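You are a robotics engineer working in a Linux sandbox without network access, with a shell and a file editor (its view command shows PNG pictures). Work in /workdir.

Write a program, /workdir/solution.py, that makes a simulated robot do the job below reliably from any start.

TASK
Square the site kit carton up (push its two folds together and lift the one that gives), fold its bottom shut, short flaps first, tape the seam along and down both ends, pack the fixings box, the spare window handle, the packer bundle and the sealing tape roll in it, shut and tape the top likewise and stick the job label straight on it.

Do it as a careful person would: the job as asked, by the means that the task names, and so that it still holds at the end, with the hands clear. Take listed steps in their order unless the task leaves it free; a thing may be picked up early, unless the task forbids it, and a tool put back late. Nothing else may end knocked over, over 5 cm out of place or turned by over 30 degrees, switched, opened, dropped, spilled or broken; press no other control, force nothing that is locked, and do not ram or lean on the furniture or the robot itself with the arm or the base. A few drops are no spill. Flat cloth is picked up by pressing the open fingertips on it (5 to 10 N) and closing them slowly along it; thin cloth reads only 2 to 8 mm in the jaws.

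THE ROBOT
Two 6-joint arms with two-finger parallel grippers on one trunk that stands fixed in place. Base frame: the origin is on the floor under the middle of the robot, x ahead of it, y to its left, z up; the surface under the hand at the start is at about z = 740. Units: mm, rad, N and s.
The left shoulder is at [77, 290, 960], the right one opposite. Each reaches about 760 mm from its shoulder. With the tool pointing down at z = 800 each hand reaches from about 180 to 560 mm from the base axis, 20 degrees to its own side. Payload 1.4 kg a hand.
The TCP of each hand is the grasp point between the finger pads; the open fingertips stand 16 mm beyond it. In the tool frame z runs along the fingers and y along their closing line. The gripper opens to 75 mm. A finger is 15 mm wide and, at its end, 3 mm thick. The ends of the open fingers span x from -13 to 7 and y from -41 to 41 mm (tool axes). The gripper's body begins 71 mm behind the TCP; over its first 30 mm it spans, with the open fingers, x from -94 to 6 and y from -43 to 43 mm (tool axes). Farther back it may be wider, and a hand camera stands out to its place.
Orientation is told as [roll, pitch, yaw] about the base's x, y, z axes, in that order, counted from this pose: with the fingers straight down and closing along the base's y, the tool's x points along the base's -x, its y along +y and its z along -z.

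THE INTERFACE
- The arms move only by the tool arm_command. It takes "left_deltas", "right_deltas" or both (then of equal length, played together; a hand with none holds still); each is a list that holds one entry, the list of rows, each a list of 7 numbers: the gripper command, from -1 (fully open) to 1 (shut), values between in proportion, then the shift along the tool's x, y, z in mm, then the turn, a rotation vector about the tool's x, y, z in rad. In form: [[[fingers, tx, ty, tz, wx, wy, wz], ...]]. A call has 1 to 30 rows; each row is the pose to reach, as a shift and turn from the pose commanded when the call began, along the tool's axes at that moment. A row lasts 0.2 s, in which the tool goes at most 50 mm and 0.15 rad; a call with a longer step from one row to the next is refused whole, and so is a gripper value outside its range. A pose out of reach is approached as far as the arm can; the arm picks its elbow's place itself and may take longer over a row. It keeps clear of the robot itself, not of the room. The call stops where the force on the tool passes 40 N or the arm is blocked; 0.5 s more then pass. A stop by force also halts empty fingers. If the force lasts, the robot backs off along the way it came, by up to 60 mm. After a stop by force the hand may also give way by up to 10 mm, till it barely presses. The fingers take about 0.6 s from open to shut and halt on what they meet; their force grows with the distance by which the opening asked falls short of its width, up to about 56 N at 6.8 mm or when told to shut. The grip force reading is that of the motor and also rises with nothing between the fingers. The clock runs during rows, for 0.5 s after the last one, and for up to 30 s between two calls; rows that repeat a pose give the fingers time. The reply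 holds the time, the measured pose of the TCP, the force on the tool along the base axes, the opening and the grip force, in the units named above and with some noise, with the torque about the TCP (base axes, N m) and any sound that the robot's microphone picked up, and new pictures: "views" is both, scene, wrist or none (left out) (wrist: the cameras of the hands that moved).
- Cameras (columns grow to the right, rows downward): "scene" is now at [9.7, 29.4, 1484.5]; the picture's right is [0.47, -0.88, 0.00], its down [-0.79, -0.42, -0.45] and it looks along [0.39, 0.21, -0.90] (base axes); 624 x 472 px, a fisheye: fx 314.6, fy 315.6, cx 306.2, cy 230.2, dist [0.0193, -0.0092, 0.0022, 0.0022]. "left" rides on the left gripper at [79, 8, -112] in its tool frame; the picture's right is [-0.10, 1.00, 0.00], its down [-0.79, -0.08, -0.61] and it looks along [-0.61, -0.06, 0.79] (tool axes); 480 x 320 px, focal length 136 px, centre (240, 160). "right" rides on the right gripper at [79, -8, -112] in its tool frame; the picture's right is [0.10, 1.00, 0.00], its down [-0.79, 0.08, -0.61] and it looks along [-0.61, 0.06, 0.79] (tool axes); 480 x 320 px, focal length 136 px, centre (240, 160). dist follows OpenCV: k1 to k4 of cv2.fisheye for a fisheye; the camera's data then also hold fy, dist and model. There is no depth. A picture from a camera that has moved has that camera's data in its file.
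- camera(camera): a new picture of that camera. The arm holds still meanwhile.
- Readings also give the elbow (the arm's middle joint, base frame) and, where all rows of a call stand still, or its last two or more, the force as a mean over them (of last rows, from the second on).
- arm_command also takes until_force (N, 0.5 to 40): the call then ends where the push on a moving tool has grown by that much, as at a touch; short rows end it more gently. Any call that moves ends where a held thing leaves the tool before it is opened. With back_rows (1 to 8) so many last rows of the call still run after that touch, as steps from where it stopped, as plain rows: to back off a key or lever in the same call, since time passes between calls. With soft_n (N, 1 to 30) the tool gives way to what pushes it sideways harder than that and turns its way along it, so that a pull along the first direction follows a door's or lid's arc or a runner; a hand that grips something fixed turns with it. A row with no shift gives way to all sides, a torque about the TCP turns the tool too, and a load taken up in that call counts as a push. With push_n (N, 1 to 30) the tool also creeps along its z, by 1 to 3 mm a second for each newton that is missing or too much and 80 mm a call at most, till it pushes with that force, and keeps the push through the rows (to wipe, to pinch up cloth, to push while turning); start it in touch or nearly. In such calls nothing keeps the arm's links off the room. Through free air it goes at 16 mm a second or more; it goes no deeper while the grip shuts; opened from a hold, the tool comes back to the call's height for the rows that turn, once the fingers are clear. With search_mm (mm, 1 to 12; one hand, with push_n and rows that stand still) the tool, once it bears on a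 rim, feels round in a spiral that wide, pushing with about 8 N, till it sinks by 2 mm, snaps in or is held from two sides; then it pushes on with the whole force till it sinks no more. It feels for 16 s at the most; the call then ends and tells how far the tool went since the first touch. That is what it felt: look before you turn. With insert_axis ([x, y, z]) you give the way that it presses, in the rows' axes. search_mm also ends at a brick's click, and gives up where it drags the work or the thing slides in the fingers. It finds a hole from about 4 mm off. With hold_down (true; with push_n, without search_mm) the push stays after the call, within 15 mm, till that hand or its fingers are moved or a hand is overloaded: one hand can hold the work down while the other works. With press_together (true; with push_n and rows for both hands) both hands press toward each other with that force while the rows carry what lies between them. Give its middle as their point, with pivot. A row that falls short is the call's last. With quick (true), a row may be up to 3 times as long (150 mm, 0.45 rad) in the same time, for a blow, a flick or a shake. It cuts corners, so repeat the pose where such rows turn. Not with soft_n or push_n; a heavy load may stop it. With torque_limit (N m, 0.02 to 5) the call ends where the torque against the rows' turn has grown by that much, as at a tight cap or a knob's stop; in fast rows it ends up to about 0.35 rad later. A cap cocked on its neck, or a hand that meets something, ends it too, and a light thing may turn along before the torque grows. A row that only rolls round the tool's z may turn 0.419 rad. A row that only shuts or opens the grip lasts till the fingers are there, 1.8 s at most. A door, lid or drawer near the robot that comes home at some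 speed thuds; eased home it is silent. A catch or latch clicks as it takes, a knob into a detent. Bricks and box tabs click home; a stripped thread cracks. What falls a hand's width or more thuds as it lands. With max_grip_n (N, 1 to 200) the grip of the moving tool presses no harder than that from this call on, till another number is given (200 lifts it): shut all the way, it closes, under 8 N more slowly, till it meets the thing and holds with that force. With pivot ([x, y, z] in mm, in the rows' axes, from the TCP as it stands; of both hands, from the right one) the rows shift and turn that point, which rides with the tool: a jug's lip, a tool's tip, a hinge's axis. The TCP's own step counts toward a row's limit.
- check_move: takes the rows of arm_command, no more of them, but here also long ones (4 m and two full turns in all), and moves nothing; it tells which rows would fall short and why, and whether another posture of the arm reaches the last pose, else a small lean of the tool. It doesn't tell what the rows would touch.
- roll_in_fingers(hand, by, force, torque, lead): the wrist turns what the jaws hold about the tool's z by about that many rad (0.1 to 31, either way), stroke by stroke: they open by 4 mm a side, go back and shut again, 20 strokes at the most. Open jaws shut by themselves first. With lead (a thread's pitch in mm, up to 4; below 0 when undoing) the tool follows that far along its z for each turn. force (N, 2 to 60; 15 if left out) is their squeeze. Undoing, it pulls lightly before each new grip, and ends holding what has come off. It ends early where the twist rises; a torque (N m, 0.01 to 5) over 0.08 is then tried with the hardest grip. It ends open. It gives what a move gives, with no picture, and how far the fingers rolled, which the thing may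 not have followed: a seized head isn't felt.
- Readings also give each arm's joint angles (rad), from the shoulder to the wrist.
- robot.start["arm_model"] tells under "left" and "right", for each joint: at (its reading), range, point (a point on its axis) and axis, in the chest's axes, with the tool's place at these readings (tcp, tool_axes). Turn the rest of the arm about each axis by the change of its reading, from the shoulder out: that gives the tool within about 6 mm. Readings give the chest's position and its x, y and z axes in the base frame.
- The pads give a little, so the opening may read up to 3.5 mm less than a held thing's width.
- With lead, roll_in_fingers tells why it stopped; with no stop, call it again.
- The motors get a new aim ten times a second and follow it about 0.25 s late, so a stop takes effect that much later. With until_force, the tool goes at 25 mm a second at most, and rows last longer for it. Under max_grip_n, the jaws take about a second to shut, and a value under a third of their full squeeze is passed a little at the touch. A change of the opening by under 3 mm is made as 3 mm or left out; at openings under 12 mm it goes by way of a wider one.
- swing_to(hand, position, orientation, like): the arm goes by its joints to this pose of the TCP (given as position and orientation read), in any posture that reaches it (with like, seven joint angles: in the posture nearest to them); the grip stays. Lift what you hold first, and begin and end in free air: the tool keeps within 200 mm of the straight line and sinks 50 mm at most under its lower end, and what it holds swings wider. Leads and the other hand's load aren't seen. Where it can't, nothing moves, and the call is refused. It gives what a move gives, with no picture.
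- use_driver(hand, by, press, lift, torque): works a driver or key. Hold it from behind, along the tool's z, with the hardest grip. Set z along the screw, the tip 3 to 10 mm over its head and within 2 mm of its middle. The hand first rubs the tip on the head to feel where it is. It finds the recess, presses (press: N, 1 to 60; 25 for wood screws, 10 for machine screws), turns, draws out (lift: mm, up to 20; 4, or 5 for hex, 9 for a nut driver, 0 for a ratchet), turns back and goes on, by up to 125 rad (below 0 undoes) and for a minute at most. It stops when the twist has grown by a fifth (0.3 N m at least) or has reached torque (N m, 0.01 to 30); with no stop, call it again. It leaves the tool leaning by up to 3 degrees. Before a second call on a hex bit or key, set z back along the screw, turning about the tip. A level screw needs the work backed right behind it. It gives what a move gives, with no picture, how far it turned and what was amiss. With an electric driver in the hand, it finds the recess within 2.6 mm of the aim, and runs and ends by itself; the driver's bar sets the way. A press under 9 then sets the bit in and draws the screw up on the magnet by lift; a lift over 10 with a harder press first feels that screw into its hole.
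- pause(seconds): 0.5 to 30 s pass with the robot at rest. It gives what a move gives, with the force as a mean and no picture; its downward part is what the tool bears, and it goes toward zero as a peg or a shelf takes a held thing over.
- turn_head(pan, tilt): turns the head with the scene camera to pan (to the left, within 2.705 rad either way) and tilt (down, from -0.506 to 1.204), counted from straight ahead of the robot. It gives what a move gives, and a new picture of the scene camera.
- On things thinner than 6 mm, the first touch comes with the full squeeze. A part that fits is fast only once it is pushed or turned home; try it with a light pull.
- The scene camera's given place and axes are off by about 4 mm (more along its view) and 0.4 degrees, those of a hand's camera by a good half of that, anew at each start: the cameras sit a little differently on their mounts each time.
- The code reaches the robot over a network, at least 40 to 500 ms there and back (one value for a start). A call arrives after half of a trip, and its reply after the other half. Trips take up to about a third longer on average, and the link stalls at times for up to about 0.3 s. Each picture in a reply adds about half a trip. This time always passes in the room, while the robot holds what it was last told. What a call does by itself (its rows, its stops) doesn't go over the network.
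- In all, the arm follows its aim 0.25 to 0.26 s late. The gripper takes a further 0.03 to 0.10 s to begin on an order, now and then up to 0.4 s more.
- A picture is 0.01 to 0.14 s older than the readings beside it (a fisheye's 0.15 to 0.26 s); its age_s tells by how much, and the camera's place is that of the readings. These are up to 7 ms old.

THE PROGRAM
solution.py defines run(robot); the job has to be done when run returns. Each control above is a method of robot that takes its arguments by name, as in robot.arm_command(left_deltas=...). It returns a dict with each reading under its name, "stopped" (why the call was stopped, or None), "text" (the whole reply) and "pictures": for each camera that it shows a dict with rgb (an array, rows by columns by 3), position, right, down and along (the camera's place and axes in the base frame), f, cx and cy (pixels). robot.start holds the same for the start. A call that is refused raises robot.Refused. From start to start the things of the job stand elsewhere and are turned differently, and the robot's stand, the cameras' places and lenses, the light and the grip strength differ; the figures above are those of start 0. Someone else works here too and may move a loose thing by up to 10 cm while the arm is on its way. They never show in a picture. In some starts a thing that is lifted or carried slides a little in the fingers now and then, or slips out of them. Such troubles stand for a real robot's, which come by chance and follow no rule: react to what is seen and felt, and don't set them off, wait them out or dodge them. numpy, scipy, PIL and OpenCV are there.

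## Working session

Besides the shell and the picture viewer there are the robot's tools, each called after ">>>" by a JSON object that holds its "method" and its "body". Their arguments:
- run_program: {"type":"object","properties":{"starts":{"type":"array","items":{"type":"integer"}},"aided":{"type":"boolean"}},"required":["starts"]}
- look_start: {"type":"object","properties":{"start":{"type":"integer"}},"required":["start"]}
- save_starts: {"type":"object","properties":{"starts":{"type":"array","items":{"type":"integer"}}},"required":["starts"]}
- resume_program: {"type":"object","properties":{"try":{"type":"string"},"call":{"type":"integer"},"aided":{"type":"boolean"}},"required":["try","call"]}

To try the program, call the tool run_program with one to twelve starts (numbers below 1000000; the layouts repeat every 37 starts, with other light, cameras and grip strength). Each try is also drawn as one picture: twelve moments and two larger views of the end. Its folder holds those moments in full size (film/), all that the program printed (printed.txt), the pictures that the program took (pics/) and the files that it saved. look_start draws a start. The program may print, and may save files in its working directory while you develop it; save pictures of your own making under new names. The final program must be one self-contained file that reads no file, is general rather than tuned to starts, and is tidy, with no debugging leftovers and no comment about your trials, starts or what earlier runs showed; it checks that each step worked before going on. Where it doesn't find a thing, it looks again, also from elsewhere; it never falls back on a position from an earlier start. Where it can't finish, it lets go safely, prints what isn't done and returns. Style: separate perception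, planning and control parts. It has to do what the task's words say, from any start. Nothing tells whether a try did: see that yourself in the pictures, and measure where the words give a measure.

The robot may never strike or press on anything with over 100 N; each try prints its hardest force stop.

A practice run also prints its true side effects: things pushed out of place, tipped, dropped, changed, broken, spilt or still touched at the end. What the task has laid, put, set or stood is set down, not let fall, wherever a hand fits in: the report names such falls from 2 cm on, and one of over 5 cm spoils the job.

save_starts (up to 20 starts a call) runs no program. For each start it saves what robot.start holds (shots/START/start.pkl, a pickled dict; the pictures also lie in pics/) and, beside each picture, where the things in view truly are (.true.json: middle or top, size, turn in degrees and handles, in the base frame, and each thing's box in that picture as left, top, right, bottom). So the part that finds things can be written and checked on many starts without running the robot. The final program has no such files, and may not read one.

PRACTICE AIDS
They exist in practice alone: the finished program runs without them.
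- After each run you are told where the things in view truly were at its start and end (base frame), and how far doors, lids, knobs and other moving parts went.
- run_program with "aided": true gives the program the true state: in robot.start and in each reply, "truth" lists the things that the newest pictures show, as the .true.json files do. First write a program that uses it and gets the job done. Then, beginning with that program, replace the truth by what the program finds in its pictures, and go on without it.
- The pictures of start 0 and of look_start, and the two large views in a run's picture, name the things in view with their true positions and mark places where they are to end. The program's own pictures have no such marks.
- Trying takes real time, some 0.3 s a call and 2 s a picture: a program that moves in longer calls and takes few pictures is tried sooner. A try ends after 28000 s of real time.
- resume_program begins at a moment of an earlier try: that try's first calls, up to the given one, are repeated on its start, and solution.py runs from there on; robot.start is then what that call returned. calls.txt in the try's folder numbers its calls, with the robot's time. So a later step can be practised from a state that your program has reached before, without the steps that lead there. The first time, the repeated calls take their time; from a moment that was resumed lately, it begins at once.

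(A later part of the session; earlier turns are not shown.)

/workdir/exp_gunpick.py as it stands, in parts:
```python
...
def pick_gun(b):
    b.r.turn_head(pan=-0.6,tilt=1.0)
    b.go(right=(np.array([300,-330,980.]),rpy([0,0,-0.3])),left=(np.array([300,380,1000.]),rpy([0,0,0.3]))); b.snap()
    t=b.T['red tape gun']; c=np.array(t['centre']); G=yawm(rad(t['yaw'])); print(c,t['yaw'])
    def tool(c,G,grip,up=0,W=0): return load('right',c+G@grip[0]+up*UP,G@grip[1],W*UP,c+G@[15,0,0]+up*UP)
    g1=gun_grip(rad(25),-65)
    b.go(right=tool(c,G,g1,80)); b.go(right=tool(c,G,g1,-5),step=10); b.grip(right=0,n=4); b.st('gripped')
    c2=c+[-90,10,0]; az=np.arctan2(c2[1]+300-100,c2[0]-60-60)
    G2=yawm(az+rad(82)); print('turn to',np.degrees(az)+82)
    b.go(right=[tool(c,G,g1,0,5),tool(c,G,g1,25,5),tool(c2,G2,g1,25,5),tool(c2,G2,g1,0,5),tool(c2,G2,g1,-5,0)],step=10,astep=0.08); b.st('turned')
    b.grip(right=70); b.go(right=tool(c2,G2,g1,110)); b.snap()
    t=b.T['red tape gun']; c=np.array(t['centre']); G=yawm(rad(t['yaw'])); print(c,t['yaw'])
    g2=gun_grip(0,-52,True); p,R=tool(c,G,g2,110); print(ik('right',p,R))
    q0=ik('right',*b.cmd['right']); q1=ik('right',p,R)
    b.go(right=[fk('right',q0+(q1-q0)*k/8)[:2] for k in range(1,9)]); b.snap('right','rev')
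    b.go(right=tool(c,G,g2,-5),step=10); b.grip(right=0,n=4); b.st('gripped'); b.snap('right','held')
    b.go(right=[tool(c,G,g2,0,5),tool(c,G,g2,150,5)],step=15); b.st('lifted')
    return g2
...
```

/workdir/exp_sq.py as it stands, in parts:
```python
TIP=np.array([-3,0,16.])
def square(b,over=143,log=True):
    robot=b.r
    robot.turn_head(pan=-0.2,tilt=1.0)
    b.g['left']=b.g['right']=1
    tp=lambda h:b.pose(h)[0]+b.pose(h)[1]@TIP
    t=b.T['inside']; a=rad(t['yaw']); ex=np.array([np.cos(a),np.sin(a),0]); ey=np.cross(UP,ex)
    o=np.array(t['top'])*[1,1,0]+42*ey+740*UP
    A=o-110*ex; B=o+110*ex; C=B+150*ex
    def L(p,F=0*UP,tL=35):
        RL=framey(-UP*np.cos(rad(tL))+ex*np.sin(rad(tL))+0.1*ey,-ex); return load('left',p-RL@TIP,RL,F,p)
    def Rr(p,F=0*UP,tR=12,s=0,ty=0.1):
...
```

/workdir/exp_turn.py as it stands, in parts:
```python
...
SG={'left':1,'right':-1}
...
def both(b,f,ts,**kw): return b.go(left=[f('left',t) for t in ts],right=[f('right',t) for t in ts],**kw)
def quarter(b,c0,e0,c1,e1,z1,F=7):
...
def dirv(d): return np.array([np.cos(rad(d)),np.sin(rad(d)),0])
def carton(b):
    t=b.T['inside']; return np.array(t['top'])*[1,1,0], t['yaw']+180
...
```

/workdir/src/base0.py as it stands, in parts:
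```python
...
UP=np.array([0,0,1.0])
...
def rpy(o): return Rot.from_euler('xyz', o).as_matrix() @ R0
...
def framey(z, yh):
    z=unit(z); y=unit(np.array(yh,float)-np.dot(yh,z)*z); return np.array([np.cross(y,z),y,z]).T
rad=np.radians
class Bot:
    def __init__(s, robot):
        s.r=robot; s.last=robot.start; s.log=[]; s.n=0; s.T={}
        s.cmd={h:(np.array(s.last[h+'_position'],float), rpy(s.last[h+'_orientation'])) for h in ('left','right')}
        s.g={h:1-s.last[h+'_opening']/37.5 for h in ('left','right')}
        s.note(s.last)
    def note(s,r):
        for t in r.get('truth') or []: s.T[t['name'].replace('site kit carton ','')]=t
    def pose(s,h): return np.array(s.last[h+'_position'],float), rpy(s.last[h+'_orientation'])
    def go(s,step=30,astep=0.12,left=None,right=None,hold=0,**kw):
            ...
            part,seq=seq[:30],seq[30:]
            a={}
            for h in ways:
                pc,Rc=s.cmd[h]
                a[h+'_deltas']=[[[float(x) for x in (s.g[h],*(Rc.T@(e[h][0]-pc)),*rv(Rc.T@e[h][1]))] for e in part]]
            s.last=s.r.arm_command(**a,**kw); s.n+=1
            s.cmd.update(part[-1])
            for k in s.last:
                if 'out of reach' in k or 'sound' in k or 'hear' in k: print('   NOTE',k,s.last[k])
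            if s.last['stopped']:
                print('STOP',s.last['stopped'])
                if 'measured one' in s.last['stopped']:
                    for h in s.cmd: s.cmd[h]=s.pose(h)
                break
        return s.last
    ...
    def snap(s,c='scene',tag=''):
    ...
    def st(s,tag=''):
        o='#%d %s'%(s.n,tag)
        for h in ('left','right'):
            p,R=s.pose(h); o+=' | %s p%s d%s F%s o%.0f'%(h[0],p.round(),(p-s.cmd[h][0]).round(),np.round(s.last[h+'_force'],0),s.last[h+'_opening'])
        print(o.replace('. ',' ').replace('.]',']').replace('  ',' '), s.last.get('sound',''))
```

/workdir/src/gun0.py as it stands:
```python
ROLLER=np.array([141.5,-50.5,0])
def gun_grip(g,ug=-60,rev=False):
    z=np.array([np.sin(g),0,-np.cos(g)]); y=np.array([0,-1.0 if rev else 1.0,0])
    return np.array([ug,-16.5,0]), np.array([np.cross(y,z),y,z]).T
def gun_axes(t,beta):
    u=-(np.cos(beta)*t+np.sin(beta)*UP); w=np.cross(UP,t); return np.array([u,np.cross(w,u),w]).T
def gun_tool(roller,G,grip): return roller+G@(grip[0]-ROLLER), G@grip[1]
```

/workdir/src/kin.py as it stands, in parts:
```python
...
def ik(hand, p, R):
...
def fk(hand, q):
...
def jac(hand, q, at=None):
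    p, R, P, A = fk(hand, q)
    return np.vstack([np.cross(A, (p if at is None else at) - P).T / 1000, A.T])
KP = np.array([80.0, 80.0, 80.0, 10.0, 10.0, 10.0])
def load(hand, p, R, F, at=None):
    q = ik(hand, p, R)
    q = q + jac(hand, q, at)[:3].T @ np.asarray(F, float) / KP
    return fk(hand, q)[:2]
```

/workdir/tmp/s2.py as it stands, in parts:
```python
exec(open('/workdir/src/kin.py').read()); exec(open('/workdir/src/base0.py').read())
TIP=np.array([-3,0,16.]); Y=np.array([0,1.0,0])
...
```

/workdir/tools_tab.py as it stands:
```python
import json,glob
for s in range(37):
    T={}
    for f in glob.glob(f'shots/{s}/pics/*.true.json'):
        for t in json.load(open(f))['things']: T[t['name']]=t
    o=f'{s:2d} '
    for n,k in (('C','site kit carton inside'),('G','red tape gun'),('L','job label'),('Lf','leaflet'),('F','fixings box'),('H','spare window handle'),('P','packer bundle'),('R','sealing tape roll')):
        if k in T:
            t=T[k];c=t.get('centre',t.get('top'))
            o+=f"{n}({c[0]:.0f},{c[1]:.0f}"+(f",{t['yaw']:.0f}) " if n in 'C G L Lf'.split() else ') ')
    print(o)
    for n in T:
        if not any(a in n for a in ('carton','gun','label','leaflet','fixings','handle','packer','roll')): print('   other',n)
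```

View /workdir/start0/pics/000_scene.png

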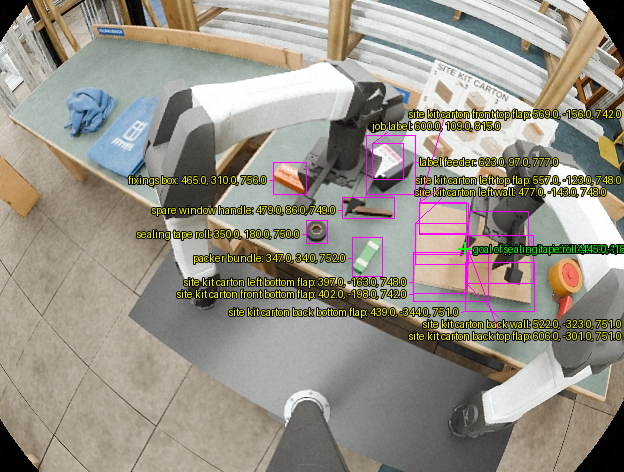

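```bash
cd /workdir; ls runs; cat runs/024*/printed.txt; cat runs/024*/calls.txt | cut -c1-150; python3 tools_tab.py | head -50
```

```text
002_start1
004_start1
005_start1
006_start1
007_start3
008_start3
009_start17
010_start3
011_start3
012_start3
013_start17
014_start17
015_start3
016_start3
017_start3
018_start3
019_start3
020_start3
021_start3
022_start3
023_start3
024_start3
#14 free [scene] in[413. -20. 818.]/-89 lw=88 lbf=1 fbf=1
#16 beside | l p[445 148 825] d[3 2 3] F[ 1 -0 2] o0 | r p[ 452 -186 826] d[ 5 -2 4] F[-1 -0 3] o0 
#17 squeeze | l p[437 103 828] d[ 6 21 -7] F[-2 8 3] o0 | r p[ 445 -141 828] d[ 12 -21 -2] F[ 1 -8 3] o0 
#18 squeeze [scene] in[418. -18. 818.]/-89 lw=88 lbf=1 fbf=1
#20 mid [scene] in[399.  -7. 931.]/-90 lw=88 lbf=1 fbf=1
#21 down | l p[392 121 880] d[-3 16 -5] F[1 5 1] o0 | r p[ 396 -125 879] d[ 0 -19 -6] F[-0 -6 1] o0 
#22 down [scene] in[398.   1. 908.]/-89 lw=88 lbf=1 fbf=1
#25 free [scene] in[398.   0. 906.]/-89 lbf=1 lw=88 fbf=1
#26 ready | l p[372 155 978] d[-0 3 -4] F[-3 0 -2] o0 | r p[ 376 -156 981] d[-1 -3 -1] F[-4 0 -1] o0 
#27 ph45 | l p[372 95 968] d[-1 15 0] F[-3 6 2] o0 | r p[376 -94 971] d[ -0 -13  2] F[-4 -6 0] o0 
#28 ph45 [scene] in[399.   1. 906.]/-89 lbf=28 rbf=29 lw=87 fbf=1
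#29 ph90 | l p[372 68 938] d[-1 5 11] F[-3 3 3] o0 | r p[376 -65 940] d[ 1 -2 14] F[-2 -3 4] o0 
#30 ph90 [scene] in[398.   1. 906.]/-89 lbf=79 rbf=75 lw=87 fbf=1
#31 ph145 | l p[373 73 896] d[ 1 -13 17] F[ 1 -2 3] o0 | r p[377 -74 894] d[ 2 14 15] F[1 2 4] o0 
#32 ph145 [scene] in[398.   1. 906.]/-89 rbf=131 lbf=133 lw=87 fbf=1 ftf=1
#35 free [scene] in[399.   1. 906.]/-89 lbf=73 rbf=69 fbf=1 lw=87
   !margin left -0.02 [ 330.  300. 1020.]
   NOTE left hand out of reach, approached as far as the arm can row 6 (row 6: joint 4 at its end (1 is at the shoulder); short by 11.0 mm and 0.017 rad)
   !margin right -0.27 [ 322.01   -0.34 1025.  ]
   NOTE right hand out of reach, approached as far as the arm can row 18 (row 18: joint 4, 6 at its end (1 is at the shoulder); short by 3.0 mm and 0.035 rad)
   !margin right -0.27 [322.01  -0.34 980.  ]
#39 over flap | l p[ 338 288 1017] d[ 8 -12 -3] F[ 2 -1 1] o0 | r p[325 -8 979] d[ 3 -7 -1] F[2 1 1] o45 
#40 pinched | l p[ 337 288 1017] d[ 7 -12 -3] F[ 2 -0 1] o0 | r p[326 -8 978] d[ 4 -8 -2] F[2 1 0] o3 
   !margin right -0.27 [380.07 -64.38 977.  ]
   NOTE right hand out of reach, approached as far as the arm can row 25 (row 25: joint 4 at its end (1 is at the shoulder); short by 6.0 mm and 0.052 rad)
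#41 yawed | l p[ 337 288 1017] d[ 7 -12 -3] F[ 2 -0 1] o0 | r p[391 -57 976] d[11 7 -0] F[-3 -1 -2] o3 
   !margin right -0.26 [ 380.07  -64.38 1025.  ]
   NOTE right hand out of reach, approached as far as the arm can row 1 (row 1: joint 4 at its end (1 is at the shoulder); short by 21.0 mm and 0.0 rad)
#44 yawed [scene] in[387.  21. 906.]/-5 rbf=68 lbf=70 lw=86 ltf=1
   !margin left -0.02 [395.61 153.86 983.18]
   !margin right -0.09 [ 372.41 -111.34  983.18]
#46 ready | l p[399 146 988] d[ 3 -8 5] F[ 2 0 -0] o0 | r p[ 386 -105 933] d[ 14  6 -50] F[2 0 0] o3 
#47 ph45 | l p[397 95 963] d[10 27 -2] F[ 0 15 6] o0 | r p[385 -63 892] d[ 7 -36 -71] F[ -2 -18  0] o3 
#48 ph45 [scene] in[377.  24. 897.]/-2 fbf=7 rbf=68 lbf=70 lw=89 ltf=1 ftf=7
#49 ph90 | l p[392 75 950] d[ 7 16 35] F[-1 13 15] o0 | r p[381 -59 846] d[ 5 -40 -67] F[ 1 -18  0] o17 
#50 ph90 [scene] in[373.  19. 871.]/-2 fbf=8 lbf=70 lw=89 ltf=1 ftf=10
#51 ph105 | l p[387 68 941] d[ 4 -6 53] F[-1 10 17] o0 | r p[378 -60 824] d[ 8 -27 -59] F[ 1 -14 -0] o21 
#52 ph105 [scene] in[369.  14. 858.]/-3 fbf=8 lbf=71 lw=89 ltf=1 ftf=14
STOP stopped in row 13 (right hand): the held thing left the tool; the commanded pose is now the measured one
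#55 free [scene] in[ 380.    1. 1028.]/-10 rbf=68 lbf=70 ltf=1 lw=89
1 1.3 s turn_head
2 4.2 s arm_command
3 6.4 s arm_command
4 9.3 s arm_command
5 12.7 s arm_command
6 14.8 s arm_command
7 17.6 s arm_command
8 20.4 s arm_command
9 23.3 s arm_command
10 26.1 s arm_command
11 30.4 s arm_command
12 34.2 s arm_command
13 38.0 s arm_command
14 42.7 s arm_command
15 42.8 s camera
16 44.7 s arm_command
17 48.1 s arm_command
18 51.6 s arm_command
19 51.7 s camera
20 56.6 s arm_command
21 56.7 s camera
22 61.2 s arm_command
23 61.4 s camera
24 63.7 s arm_command
25 65.9 s arm_command
26 66.0 s camera
27 67.1 s arm_command
28 71.2 s arm_command
29 71.3 s camera
30 73.8 s arm_command
31 73.9 s camera
32 77.2 s arm_command
33 77.4 s camera
34 80.5 s arm_command
35 81.9 s arm_command
36 82.0 s camera
37 83.9 s arm_command
38 85.5 s arm_command
39 89.8 s arm_command
40 91.4 s arm_command
41 95.7 s arm_command
42 101.4 s arm_command
43 102.8 s arm_command
44 103.6 s arm_command
45 103.8 s camera
46 107.4 s arm_command
47 110.4 s arm_command
48 114.8 s arm_command
49 114.9 s camera
50 118.2 s arm_command
51 118.4 s camera
52 120.5 s arm_command
53 120.7 s camera
54 124.7 s arm_command
55 126.6 s arm_command
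56 126.8 s camera
 0 C(445,-188,-76) L(600,109,-117) F(465,310) H(479,86) P(347,34) R(350,180) 
 1 C(439,-61,-103) L(602,171,-109) Lf(733,-158,-88) F(315,66) H(502,311) P(262,224) R(438,157) 
 2 C(446,-278,-106) G(433,-625,9) L(633,48,-55) F(452,-3) H(436,196) P(585,-119) R(341,-33) 
 3 C(413,-34,-91) L(707,185,-100) F(391,160) H(500,365) P(597,163) R(398,319) 
 4 C(485,-124,-83) L(600,111,-115) F(346,26) H(453,103) P(586,239) R(355,289) 
 5 C(341,-257,-77) L(581,73,-110) F(411,-39) H(551,-175) P(267,79) R(445,69) 
 6 C(514,-186,-104) L(594,171,-68) F(438,247) H(557,12) P(428,18) R(490,125) 
 7 C(460,-277,26) L(657,30,-87) F(514,23) H(380,291) P(509,171) R(374,71) 
 8 C(359,-296,-66) L(550,-71,-103) F(409,-76) H(449,60) P(594,82) R(363,79) 
 9 C(507,-156,-129) L(556,97,-97) F(407,90) H(600,-23) P(315,175) R(403,255) 
10 C(446,-152,-85) G(502,-504,-4) L(698,167,-103) F(413,76) H(538,229) P(565,47) R(409,235) 
11 C(478,-283,-66) L(729,16,-62) F(587,-21) H(540,174) P(417,-29) R(417,115) 
12 C(422,-291,-80) L(617,-18,-89) F(353,-49) H(605,141) P(340,84) R(458,164) 
13 C(438,-119,-60) L(727,244,-87) F(555,131) H(620,258) P(521,229) R(451,398) 
14 C(350,-210,-88) L(563,73,-97) F(288,57) H(444,104) P(366,273) R(319,155) 
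15 C(482,-200,-98) L(720,67,-84) F(602,-21) H(582,172) P(460,80) R(412,233) 
16 C(407,-292,-68) L(619,101,-106) F(353,-41) H(483,122) P(363,88) R(363,216) 
17 C(488,-125,-90) L(710,130,-90) F(417,210) H(568,223) P(736,14) R(606,68) 
18 C(355,-163,-91) L(627,83,-70) F(430,22) H(491,172) P(329,70) R(330,231) 
19 C(436,-133,-83) G(415,-460,-4) L(583,152,-63) F(320,32) H(341,286) P(444,168) R(317,154) 
20 C(388,-150,-91) L(560,130,-90) F(305,65) H(461,121) P(321,136) R(362,244) 
21 C(379,-74,-81) L(567,182,-75) F(409,126) H(474,331) P(291,135) R(282,337) 
22 C(404,-285,-71) L(673,-56,-81) F(371,-84) H(510,2) P(537,137) R(367,29) 
23 C(385,-230,-99) L(617,25,-98) F(346,15) H(506,10) P(319,144) R(459,134) 
24 C(468,-187,-79) L(635,47,-68) F(340,43) H(470,42) P(404,283) R(388,173) 
25 C(388,-225,-90) L(610,30,-90) F(394,-49) H(614,134) P(505,-9) R(490,152) 
26 C(309,-253,-87) G(509,-669,1) L(580,52,-72) F(439,176) H(550,-176) P(347,26) R(256,152) 
27 C(388,-275,-90) G(469,-686,10) L(610,-20,-90) F(316,-111) H(496,-62) P(561,93) R(442,109) 
28 C(431,-185,-128) L(580,21,-94) F(412,-11) H(592,187) P(449,184) R(348,73) 
29 C(370,-260,-107) L(601,-63,-71) F(479,-46) H(545,111) P(376,198) R(390,93) 
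30 C(508,-74,-116) L(690,172,-94) F(410,75) H(502,243) P(427,175) R(541,153) 
31 C(387,-312,7) G(474,-513,22) L(545,13,-91) F(289,47) H(406,17) P(365,251) R(484,147) 
32 C(438,-275,-90) L(660,-20,-90) F(364,-96) H(568,81) P(670,-123) R(416,151) 
33 C(523,-228,-125) L(686,85,-93) F(427,-51) H(541,84) P(570,174) R(413,70) 
34 C(470,-203,-99) L(614,51,-117) F(433,-46) H(487,315) P(481,87) R(597,198) 
35 C(430,-234,-84) G(391,-570,5) L(599,43,-57) F(257,-43) H(475,5) P(390,11) R(311,131) 
36 C(389,-84,-75) L(702,170,-82) Lf(748,-181,-83) F(395,102) H(598,130) P(472,272) R(393,210) 
```

```bash
cd /workdir; ls tmp | head -80; python3 - <<'E'
import pickle,glob
for r in sorted(glob.glob('runs/*')):
    try: L=pickle.load(open(r+'/log.pkl','rb'))
    except Exception as e: print(r,'-'); continue
    print(r,[(i,e['cam'][0],e['tag']) for i,e in enumerate(L)][:40])
E
```

```text
e.py
m.png
s1.py
s2.py
s3.py
runs/002_start1 -
runs/004_start1 -
runs/005_start1 -Traceback (most recent call last):
  File "<stdin>", line 5, in <module>
KeyError: 'cam'
```

```bash
cd /workdir; python3 - <<'E'
import pickle,glob
for r in sorted(glob.glob('runs/*'))[9:]:
    try: L=pickle.load(open(r+'/log.pkl','rb'))
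    except Exception as e: print(r,'-'); continue
    print(r,' '.join('%d%s:%s'%(i,e['cam'][0],e['tag']) for i,e in enumerate(L)))
E
ls pics shots/10/pics; python3 -c "
import json;d=json.load(open('/workdir/shots/10/pics/000_scene.true.json'));print(json.dumps(d)[:3500])"
```

```text
runs/012_start3 0s:th8 1s:th20 2s:th40 3s:th70 4s:th90 5s:free 6s:free 7s:th110 8s:free 9s:free 10s:th130 11s:free 12s:free
runs/013_start17 0s:
runs/014_start17 0s: 1s: 2r:rev 3r:held 4s:above 5r:above 6r:down 7r:y-320 8r:y-290 9r:y-260 10s: 11r:up 12s: 13r:down 14r:b90 15r:b110 16r:b125 17r:b140 18s: 19r:off 20s:
runs/015_start3 0s: 1s: 2r:rev 3r:held 4s:above 5r:above 6l:side 7l:b15 8l:b100 9l:down 10l:y-240 11l:y-210 12l:y-180 13s: 14l:up 15s: 16l:up 17s:
runs/016_start3 0s: 1s: 2r:rev 3r:held 4l:y-270 5l:up 6l:y-220 7l:up 8l:up 9s:
runs/017_start3 0s: 1s: 2r:rev 3r:held 4l:y 5l:up 6l:y 7l:up 8l:y 9l:up 10s:
runs/018_start3 0s: 1s: 2r:rev 3r:held 4l:y 5s: 6l:up 7s: 8l:y 9s: 10l:up 11s:
runs/019_start3 0s: 1s: 2r:rev 3r:held
runs/020_start3 0s: 1s: 2r:rev 3r:held 4l: 5l: 6l: 7l: 8l:
runs/021_start3 -
runs/022_start3 0s:th12 1s:th30 2s:th60 3s:th85 4s:th100 5s:th115 6s:th130 7s:th143 8s:free 9s:
runs/023_start3 0s:free 1s:squeeze 2s:mid 3s:down 4s:free 5s:ph45 6s:ph90 7s:ph135 8s:free
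runs/024_start3 0s:free 1s:squeeze 2s:mid 3s:down 4s:free 5s:ph45 6s:ph90 7s:ph145 8s:free 9s:yawed 10s:ph45 11s:ph90 12s:ph105 13s:free
pics:

shots/10/pics:
000_left.json
000_left.png
000_left.true.json
000_right.json
000_right.png
000_right.true.json
000_scene.json
000_scene.png
000_scene.true.json
{"time_s": 0.0, "things": [{"name": "site kit carton", "centre": [488.0, -149.0, 742.0], "size": [220.0, 96.0, 4.0], "yaw": -85.0, "tilt": 0, "foot_top_z": [740.0, 743.0]}, {"name": "fixings box", "centre": [413.0, 76.0, 756.0], "size": [110.0, 50.0, 32.0], "yaw": 142.0, "tilt": 0, "foot_top_z": [740.0, 772.0], "box": [187, 190, 221, 237]}, {"name": "site kit carton inside", "top": [446.0, -152.0, 818.0], "size": [208.0, 138.0], "yaw": -85.0}, {"name": "spare window handle", "centre": [538.0, 229.0, 749.0], "size": [142.0, 40.0, 18.0], "yaw": -115.0, "tilt": 0, "foot_top_z": [740.0, 758.0], "box": [124, 192, 168, 209]}, {"name": "packer bundle", "centre": [565.0, 47.0, 752.0], "size": [100.0, 29.0, 24.0], "yaw": -173.0, "tilt": 0, "foot_top_z": [740.0, 764.0], "box": [186, 150, 211, 185]}, {"name": "sealing tape roll", "centre": [409.0, 235.0, 750.0], "size": [54.0, 54.0, 20.0], "yaw": 126.0, "tilt": 0, "foot_top_z": [740.0, 760.0], "box": [142, 230, 162, 251]}, {"name": "job label", "centre": [698.0, 167.0, 815.0], "size": [76.0, 114.0, 0.0], "yaw": -103.0, "tilt": 0, "foot_top_z": [814.0, 816.0], "box": [132, 120, 159, 157]}, {"name": "site kit carton front bottom flap", "centre": [402.0, -156.0, 742.0], "handles": [[369.0, -123.0, 742.0]], "moves": "turns", "axis": [-0.09, 1.0, 0.0], "pivot": [440.0, -153.0, 742.0], "now": 0.0, "shut_open": [90.0, 0.0], "box": [246, 169, 329, 216]}, {"name": "site kit carton left bottom flap", "centre": [403.0, -121.0, 748.0], "handles":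 [[376.0, -148.0, 749.0]], "moves": "turns", "axis": [0.09, -1.0, 0.03], "pivot": [441.0, -118.0, 748.0], "now": 0.0, "shut_open": [90.0, 0.0], "box": [245, 166, 306, 213]}, {"name": "site kit carton back bottom flap", "centre": [416.0, -306.0, 751.0], "handles": [[389.0, -344.0, 751.0]], "moves": "turns", "axis": [0.09, -1.0, 0.0], "pivot": [454.0, -302.0, 751.0], "now": 0.0, "shut_open": [90.0, 0.0], "box": [295, 136, 375, 189]}, {"name": "site kit carton left wall", "centre": [485.0, -114.0, 748.0], "moves": "turns", "axis": [-1.0, -0.09, 0.0], "pivot": [492.0, -188.0, 749.0], "now": 2.0, "shut_open": [90.0, 0.0], "box": [229, 144, 292, 192]}, {"name": "site kit carton back wall", "centre": [502.0, -298.0, 751.0], "moves": "turns", "axis": [-1.0, -0.09, 0.0], "pivot": [511.0, -408.0, 749.0], "now": 178.0, "shut_open": [90.0, 0.0], "box": [281, 114, 360, 168]}, {"name": "site kit carton left top flap", "centre": [567.0, -106.0, 748.0], "handles": [[597.0, -104.0, 748.0]], "moves": "turns", "axis": [-0.09, 1.0, -0.03], "pivot": [529.0, -110.0, 748.0], "now": 0.0, "shut_open": [90.0, 0.0], "box": [221, 127, 276, 168]}, {"name": "site kit carton back top flap", "centre": [588.0, -290.0, 751.0], "handles": [[617.0, -288.0, 751.0]], "moves": "turns", "axis": [-0.09, 1.0, 0.0], "pivot": [550.0, -294.0, 751.0], "now": 0.0, "shut_open": [90.0, 0.0], "box": [267, 100, 340, 139]}, {"name": "red tape gun", "centre": [502.0, -504.0, 769.0], "size": [307.0, 125.0, 58.0], "yaw": -4.0, "tilt": 0, "foot_top_z": [740.0, 798.0], "handles": [[407.0, -515.0, 769.0]], "box": [353, 80, 406, 155]}]}
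```

```bash
cd /workdir; python3 - <<'E'
import pickle,glob
from PIL import Image
L=pickle.load(open('runs/015_start3/log.pkl','rb'))
L2=pickle.load(open('runs/014_start17/log.pkl','rb'))
ims=[L[6],L[7],L[8],L[3],L2[2],L[9]]
M=Image.new('RGB',(1440,1280))
for k,e in enumerate(ims[:6]):
    im=Image.fromarray(e['pic']['rgb']).crop((100,0,380,166)).rotate(180).resize((720,427),Image.LANCZOS)
    M.paste(im,(k%2*720,k//2*427))
M.save('tmp/m.png')
E
```

```text
(no output)
```

View /workdir/tmp/m.png

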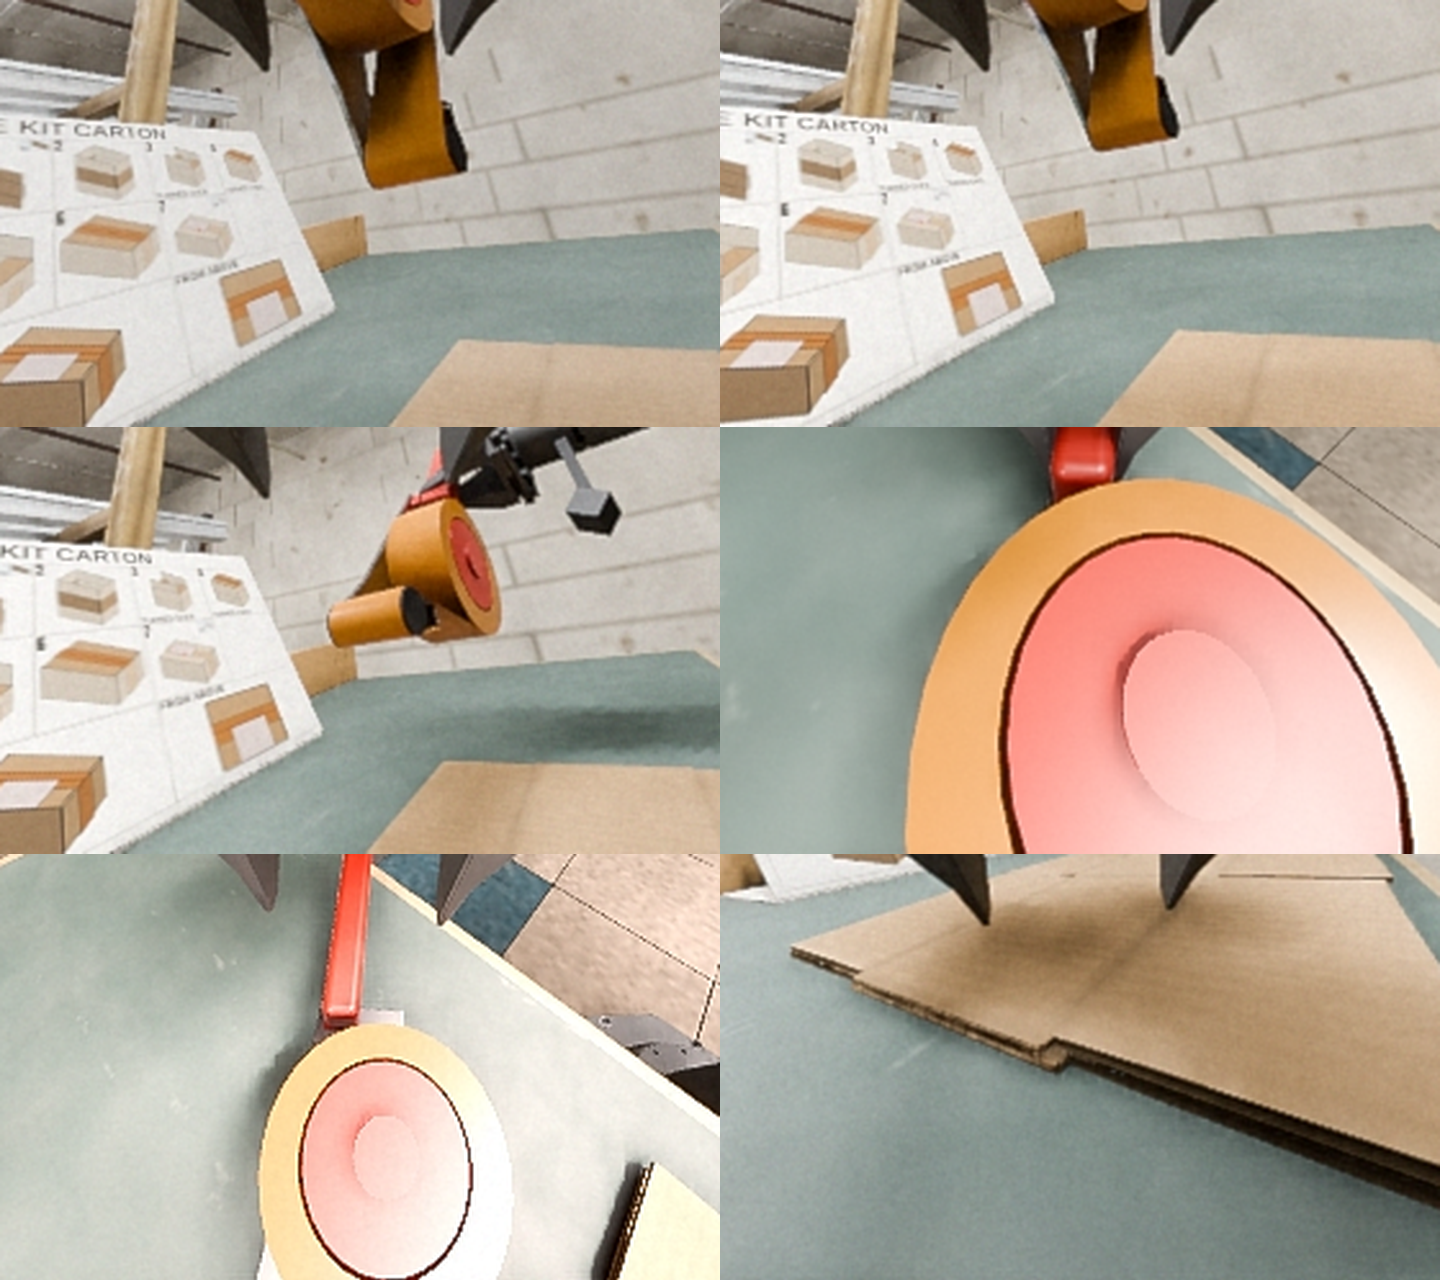

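```bash
cd /workdir
python3 - <<'E'
import re
s=open('/workdir/src/base0.py').read()
s=s.replace("""        s.note(s.last)
    def note""","""        s.note(s.last); s.v={}; s.at=None
        if RESUME:
            d=pickle.loads(RESUME); s.cmd,s.g,s.T,s.v,s.n,s.at,s.last=d['cmd'],d['g'],d['T'],d['v'],d['n'],d['at'],d['last']
    def ck(s,name):
        pickle.dump(dict(cmd=s.cmd,g=s.g,T=s.T,v=s.v,n=s.n,at=name,last={k:v for k,v in s.last.items() if k not in('pictures','truth','text')}),open('ck_%s.pkl'%name,'wb')); print('== ck',name,s.n)
    def do(s,name,f,*a,**k):
        if s.at:
            if s.at==name: s.at=None
            return
        f(s,*a,**k); s.ck(name)
    def head(s,pan,tilt):
        s.last=s.r.turn_head(pan=pan,tilt=tilt); s.n+=1; s.note(s.last)
    def wait(s,t):
        s.last=s.r.pause(seconds=t); s.n+=1
    def guess(s,h):
        p,R=s.pose(h); q=ik(h,p,R); W=np.r_[s.last[h+'_force'],s.last[h+'_torque']]
        return fk(h,q-jac(h,q).T@W/KP)[:2]
    def note""")
s=s.replace("""                if 'out of reach' in k or 'sound' in k or 'hear' in k: print('   NOTE',k,s.last[k])""","""                if 'out of reach' in k or 'sound' in k or 'hear' in k: print('   NOTE',k,s.last[k])
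                if 'out of reach' in k: s.cmd[k.split()[0]]=s.guess(k.split()[0])""")
open('/workdir/src/base0.py','w').write(s)
s=open('/workdir/exp_sq.py').read().replace("robot.turn_head(pan=-0.2,tilt=1.0)","b.head(-0.2,1.0)"); open('/workdir/exp_sq.py','w').write(s)
s=open('/workdir/exp_gunpick.py').read().replace("b.r.turn_head(pan=-0.6,tilt=1.0)","b.head(-0.6,1.0)"); open('/workdir/exp_gunpick.py','w').write(s)
E
cat > mk.sh <<'E'
#!/bin/sh
# mk.sh [RUN NAME]
python3 - "$@" <<'P' > tmp/res.py
import sys,glob,pickle
if len(sys.argv)>2:
    r=sorted(glob.glob('runs/%s*'%sys.argv[1]))[-1]; b=open(r+'/ck_%s.pkl'%sys.argv[2],'rb').read()
    print('RESUME=%r'%b); print(r,'call',pickle.loads(b)['n'],file=sys.stderr)
else: print('RESUME=None')
P
cat tmp/res.py src/kin.py src/base0.py src/gun0.py exp_sq.py exp_turn.py exp_gunpick.py exp.py > solution.py
E
cat > exp.py <<'E'
def s_quarter(b):
    t=b.T['inside']; a=rad(t['yaw']); ex=np.array([np.cos(a),np.sin(a),0]); ey=np.cross(UP,ex)
    c=np.array(t['top'])+42*ey
    b.go(left=(np.array([380,250,950.]),rpy([-0.5,0,0])),right=(np.array([380,-250,980.]),rpy([0.5,0,0])))
    quarter(b,c,-ex,np.array([390,0,0.]),Y,864)
def s_creep(b):
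    c,a=carton(b); e=dirv(a); zh=914; f=np.cross(e,UP)
    def at(h,phi,r=58,F=0,gap=0):
        s=SG[h]; a=rad(phi); n=np.cos(a)*s*e+np.sin(a)*UP; u=np.cos(a)*UP-np.sin(a)*s*e
        P=c*[1,1,0]+zh*UP+110*s*e+r*u+(5+gap)*n-20*f; tl=rad(np.interp(phi,[0,60,130,170],[50,35,18,5]))
        R=framey(-np.cos(tl)*UP-np.sin(tl)*s*e,e); return load(h,P-R@TIP,R,-F*n,P)
    both(b,lambda h,t:at(h,0,gap=25),[0]); b.st('ready')
    both(b,lambda h,t:at(h,t,F=min(3,t/15)),np.linspace(0,90,9),step=6); b.st('90'); b.snap(tag='90')
    for k in range(2): b.wait(15); b.st('held'); b.snap(tag='held')
    both(b,lambda h,t:at(h,t,gap=15),[60,20],step=25); b.snap(tag='free'); b.wait(2); b.snap(tag='free'); b.wait(10); b.snap(tag='free')
    for ov,hold in ((135,0),(135,0),(135,30),(160,0)):
        both(b,lambda h,t:at(h,t,F=3),np.linspace(40,ov,9),step=6); b.st('%d'%ov); b.snap(tag='%d'%ov)
        if hold: b.wait(hold); b.st('held'); b.snap(tag='held')
        both(b,lambda h,t:at(h,t,gap=15),[100,70,40],step=25); b.snap(tag='free'); b.wait(2); b.snap(tag='free'); b.wait(10); b.snap(tag='free')
    print(b.last['left_position'],b.cmd['left'][0],b.guess('left')[0],b.cmd['right'][0],b.guess('right')[0])
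    for k,v in b.T.items(): print(v)
def run(robot):
    b=Bot(robot)
    b.do('square',square,log=False); b.do('quarter',s_quarter); b.do('creep',s_creep)
E
./mk.sh
```

```text
(no output)
```

>>> {"method": "run_program", "body": {"starts": [3], "aided": true}}

```text
start 3: the program ran to its end; ended at 241 s after 73 calls; force stops 0; side effects: none; picture: runs/025_start3/film.png
truly, at the start (base frame, mm): fixings box middle [391.0, 160.0, 756.0], turned 27.0 degrees; site kit carton inside top [413.0, -34.0, 818.0], turned -91.0 degrees; spare window handle middle [500.0, 365.0, 749.0], turned 68.0 degrees; packer bundle middle [597.0, 163.0, 752.0], turned 154.0 degrees; sealing tape roll middle [398.0, 319.0, 750.0], turned -102.0 degrees; job label middle [707.0, 185.0, 815.0], turned -100.0 degrees; site kit carton front bottom flap middle [369.0, -33.0, 742.0], turned to 0.0 degrees (shut 90.0, open 0.0); site kit carton left bottom flap middle [373.0, 2.0, 748.0], turned to 0.0 degrees (shut 90.0, open 0.0); site kit carton back bottom flap middle [367.0, -183.0, 751.0], turned to 0.0 degrees (shut 90.0, open 0.0); site kit carton left wall middle [456.0, 1.0, 748.0], turned to 2.0 degrees (shut 90.0, open 0.0); site kit carton back wall middle [453.0, -184.0, 751.0], turned to 178.0 degrees (shut 90.0, open 0.0); site kit carton front top flap middle [541.0, -35.0, 742.0], turned to 0.0 degrees (shut 90.0, open 0.0); site kit carton left top flap middle [538.0, 0.0, 748.0], turned to 0.0 degrees (shut 90.0, open 0.0); site kit carton back top flap middle [540.0, -185.0, 751.0], turned to 0.0 degrees (shut 90.0, open 0.0)
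truly, at the end (base frame, mm): site kit carton middle [323.0, 1.0, 864.0], turned -89.0 degrees; fixings box middle [390.0, 162.0, 756.0], turned 24.0 degrees; site kit carton inside top [400.0, 3.0, 906.0], turned -89.0 degrees; spare window handle middle [500.0, 365.0, 749.0], turned 68.0 degrees; packer bundle middle [597.0, 163.0, 752.0], turned 154.0 degrees; sealing tape roll middle [398.0, 319.0, 750.0], turned -102.0 degrees; job label middle [707.0, 185.0, 815.0], turned -100.0 degrees; site kit carton left bottom flap middle [397.0, 74.0, 904.0], turned to 97.0 degrees (shut 90.0, open 0.0); site kit carton right bottom flap middle [403.0, -74.0, 903.0], turned to 97.8 degrees (shut 90.0, open 0.0); site kit carton left wall middle [398.0, 112.0, 864.0], turned to 87.4 degrees (shut 90.0, open 0.0); site kit carton front bottom flap middle [324.0, 1.0, 950.0], turned to 0.9 degrees (shut 90.0, open 0.0); site kit carton right wall middle [403.0, -112.0, 864.0], turned to 87.4 degrees (shut 90.0, open 0.0); site kit carton back bottom flap middle [478.0, -2.0, 950.0], turned to -1.3 degrees (shut 90.0, open 0.0); site kit carton back wall middle [477.0, -2.0, 864.0], turned to 92.6 degrees (shut 90.0, open 0.0); site kit carton left top flap middle [398.0, 111.0, 782.0], turned to 0.1 degrees (shut 90.0, open 0.0); site kit carton right top flap middle [403.0, -112.0, 782.0], turned to 0.0 degrees (shut 90.0, open 0.0)
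truly, parts that move: site kit carton front bottom flap turns from 90 (shut) to 0 (open) degrees: 0 at the start, 0 to 1.3 on the way, 0.9 at the end; site kit carton left bottom flap turns from 90 (shut) to 0 (open) degrees: 0 at the start, -0.1 to 158.2 on the way, 97 at the end; site kit carton back bottom flap turns from 90 (shut) to 0 (open) degrees: 0 at the start, -1.3 to 0 on the way, -1.3 at the end; site kit carton left wall turns from 90 (shut) to 0 (open) degrees: 2 at the start, 2 to 135 on the way, 87.4 at the end; site kit carton back wall turns from 90 (shut) to 0 (open) degrees: 178 at the start, 45 to 178 on the way, 92.6 at the end; site kit carton front top flap turns from 90 (shut) to 0 (open) degrees: 0 at the start, 0 to 1.4 on the way, 0.7 at the end; site kit carton left top flap turns from 90 (shut) to 0 (open) degrees: 0 at the start, 0 to 0.1 on the way, 0.1 at the end; site kit carton back top flap turns from 90 (shut) to 0 (open) degrees: 0 at the start, 0 to 1.1 on the way, 0.8 at the end
 1.0, 912.0], 'now': 0.9, 'shut_open': [90.0, 0.0]}
{'name': 'site kit carton left bottom flap', 'centre': [397.0, 74.0, 904.0], 'handles': [[420.0, 44.0, 900.0]], 'moves': 'turns', 'axis': [1.0, -0.02, 0.0], 'pivot': [398.0, 112.0, 908.0], 'now': 97.0, 'shut_open': [90.0, 0.0]}
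{'name': 'site kit carton back bottom flap', 'centre': [478.0, -2.0, 950.0], 'handles': [[479.0, -37.0, 980.0]], 'moves': 'turns', 'axis': [0.02, -1.0, 0.0], 'pivot': [477.0, -2.0, 912.0], 'now': -1.3, 'shut_open': [90.0, 0.0]}
{'name': 'site kit carton left wall', 'centre': [398.0, 112.0, 864.0], 'moves': 'turns', 'axis': [0.0, 0.0, 1.0], 'pivot': [473.0, 108.0, 864.0], 'now': 87.4, 'shut_open': [90.0, 0.0]}
{'name': 'site kit carton back wall', 'centre': [477.0, -2.0, 864.0], 'moves': 'turns', 'axis': [0.0, 0.0, 1.0], 'pivot': [478.0, -112.0, 864.0], 'now': 92.6, 'shut_open': [90.0, 0.0]}
{'name': 'site kit carton front top flap', 'centre': [324.0, 1.0, 778.0], 'handles': [[324.0, 1.0, 748.0]], 'moves': 'turns', 'axis': [0.02, -1.0, 0.0], 'pivot': [323.0, 1.0, 816.0], 'now': 0.7, 'shut_open': [90.0, 0.0]}
{'name': 'site kit carton left top flap', 'centre': [398.0, 111.0, 782.0], 'handles': [[398.0, 111.0, 752.0]], 'moves': 'turns', 'axis': [-1.0, 0.02, 0.0], 'pivot': [398.0, 112.0, 820.0], 'now': 0.1, 'shut_open': [90.0, 0.0]}
{'name': 'site kit carton back top flap', 'centre': [476.0, -2.0, 778.0], 'handles': [[476.0, -2.0, 748.0]], 'moves': 'turns', 'axis': [-0.02, 1.0, 0.0], 'pivot': [477.0, -2.0, 816.0], 'now': 0.8, 'shut_open': [90.0, 0.0]}
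{'name': 'site kit carton', 'centre': [323.0, 1.0, 864.0], 'size': [220.0, 96.0, 4.0], 'yaw': -89.0, 'tilt': 90, 'foot_top_z': [816.0, 912.0]}
{'name': 'site kit carton right bottom flap', 'centre': [403.0, -74.0, 903.0], 'handles': [[380.0, -44.0, 899.0]], 'moves': 'turns', 'axis': [-1.0, 0.02, 0.0], 'pivot': [403.0, -112.0, 908.0], 'now': 97.8, 'shut_open': [90.0, 0.0]}
{'name': 'site kit carton right wall', 'centre': [401.0, -114.0, 864.0], 'moves': 'turns', 'axis': [0.0, 0.0, 1.0], 'pivot': [325.0, -112.0, 864.0], 'now': 88.4, 'shut_open': [90.0, 0.0]}
{'name': 'site kit carton right top flap', 'centre': [483.0, -125.0, 843.0], 'handles': [[503.0, -126.0, 821.0]], 'moves': 'turns', 'axis': [0.74, 0.0, 0.67], 'pivot': [457.0, -124.0, 872.0], 'now': 0.0, 'shut_open': [90.0, 0.0]}
{'name': 'label feeder', 'centre': [732.0, 181.0, 777.0], 'size': [120.0, 118.0, 75.0], 'yaw': -100.0, 'tilt': 0, 'foot_top_z': [740.0, 815.0]}
== ck creep 73
```

```bash
cd /workdir; grep -v "^{" runs/025*/printed.txt | cut -c1-170; grep -E "front bottom|left bottom" runs/025*/printed.txt | cut -c1-260
```

```text
#15 free [scene] in[414. -21. 818.]/-90 lw=88 lbf=1 fbf=1 ftf=1
== ck square 15
#17 beside | l p[448 145 826] d[3 2 3] F[ 1 -0 2] o0 | r p[ 450 -188 826] d[ 5 -2 4] F[-1 -0 2] o0 
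#18 squeeze | l p[442 101 829] d[ 8 21 -5] F[-2 8 4] o0 | r p[ 442 -143 828] d[ 10 -21 -3] F[-0 -7 3] o0 
#19 squeeze [scene] in[420. -18. 818.]/-92 lw=88 lbf=1 fbf=1 ftf=1
#21 mid [scene] in[400.  -8. 931.]/-90 lw=88 lbf=1 fbf=1
#22 down | l p[393 121 881] d[-3 16 -3] F[3 6 2] o0 | r p[ 396 -125 878] d[ -0 -20 -7] F[ 2 -6 1] o0 
#23 down [scene] in[398.   0. 908.]/-89 lw=88 lbf=1 fbf=1
#26 free [scene] in[398.   0. 906.]/-89 lbf=1 lw=88 fbf=1 ftf=1
== ck quarter 26
#27 ready | l p[372 154 977] d[-1 3 -5] F[-0 1 -1] o0 | r p[ 377 -156 982] d[-1 -3 -0] F[-4 0 -1] o0 
#28 90 | l p[371 66 935] d[-1 2 12] F[-2 2 4] o0 | r p[374 -64 936] d[-1 1 13] F[-3 -2 3] o0 
#29 90 [scene] in[398.   1. 906.]/-89 lbf=83 rbf=79 lw=87 fbf=1 ftf=1
#30 held | l p[371 66 935] d[-1 2 12] F[-3 3 3] o0 | r p[374 -64 936] d[-1 1 13] F[-2 -1 4] o0 
#31 held [scene] in[398.   1. 906.]/-89 lbf=83 rbf=80 lw=87 fbf=1 ftf=1
#32 held | l p[371 66 934] d[-1 2 11] F[-1 3 3] o0 | r p[374 -64 936] d[-1 1 13] F[-2 -2 3] o0 
#33 held [scene] in[398.   1. 906.]/-89 lbf=84 rbf=81 lw=87 fbf=1 ftf=1
#35 free [scene] in[399.   1. 906.]/-89 lbf=49 rbf=47 lw=87 fbf=1 ftf=1
#37 free [scene] in[399.   1. 906.]/-89 lbf=49 rbf=47 lw=87 fbf=1 ftf=1
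#39 free [scene] in[399.   1. 906.]/-89 lbf=49 rbf=47 lw=87 fbf=1 ftf=1
#40 135 | l p[372 69 896] d[ 2 -14 13] F[-3 -0 2] o0 | r p[375 -68 896] d[ 1 16 13] F[-4 1 2] o0 
#41 135 [scene] in[400.   2. 906.]/-89 lbf=131 rbf=126 lw=87
#43 free [scene] in[400.   2. 906.]/-89 rbf=65 lbf=78 lw=87
#45 free [scene] in[400.   2. 906.]/-89 rbf=65 lbf=78 lw=87
#47 free [scene] in[400.   2. 906.]/-89 rbf=65 lbf=78 lw=87
#48 135 | l p[372 72 898] d[ 2 -11 14] F[-2 1 3] o0 | r p[373 -72 896] d[-1 11 13] F[-2 -0 3] o0 
#49 135 [scene] in[401.   2. 906.]/-89 lbf=131 rbf=129 lw=87 btf=1
#51 free [scene] in[401.   2. 906.]/-89 rbf=69 lbf=81 lw=87 btf=1
#53 free [scene] in[401.   2. 906.]/-89 rbf=69 lbf=81 lw=87 btf=1
#55 free [scene] in[401.   2. 906.]/-89 rbf=69 lbf=81 lw=87 btf=1
#56 135 | l p[372 73 896] d[ 1 -10 13] F[-2 1 3] o0 | r p[373 -72 896] d[-0 11 13] F[-4 -0 2] o0 
#57 135 [scene] in[401.   3. 906.]/-89 lbf=132 rbf=132 lw=87 btf=1
#58 held | l p[372 72 896] d[ 2 -11 13] F[-1 -0 2] o0 | r p[374 -74 895] d[ 0 10 12] F[1 2 3] o0 
#59 held [scene] in[401.   3. 906.]/-89 lbf=132 rbf=133 lw=87 btf=1
#61 free [scene] in[401.   3. 906.]/-89 lbf=85 rbf=80 lw=87
#63 free [scene] in[401.   3. 906.]/-89 lbf=85 rbf=80 lw=87
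#65 free [scene] in[401.   3. 906.]/-89 lbf=85 rbf=80 lw=87
#66 160 | l p[371 88 882] d[ 2 -15 10] F[-1 -1 1] o0 | r p[373 -88 883] d[-0 16 11] F[-4 1 1] o0 
#67 160 [scene] in[402.   3. 906.]/-88 lbf=158 lw=87 btf=1
#69 free [scene] in[400.   3. 906.]/-89 lbf=97 rbf=97 lw=87
#71 free [scene] in[400.   3. 906.]/-89 lbf=97 rbf=97 lw=87
#73 free [scene] in[400.   3. 906.]/-89 lbf=97 rbf=97 lw=87
[375.0, 97.7, 978.6] [373.29  97.91 983.54] [368.76  97.14 979.82] [376.72 -98.71 983.54] [376.87 -99.76 982.9 ]
== ck creep 73
{'name': 'site kit carton front bottom flap', 'centre': [324.0, 1.0, 950.0], 'handles': [[323.0, 37.0, 980.0]], 'moves': 'turns', 'axis': [-0.02, 1.0, 0.0], 'pivot': [323.0, 1.0, 912.0], 'now': 0.9, 'shut_open': [90.0, 0.0]}
{'name': 'site kit carton left bottom flap', 'centre': [397.0, 74.0, 904.0], 'handles': [[420.0, 44.0, 900.0]], 'moves': 'turns', 'axis': [1.0, -0.02, 0.0], 'pivot': [398.0, 112.0, 908.0], 'now': 97.0, 'shut_open': [90.0, 0.0]}
```

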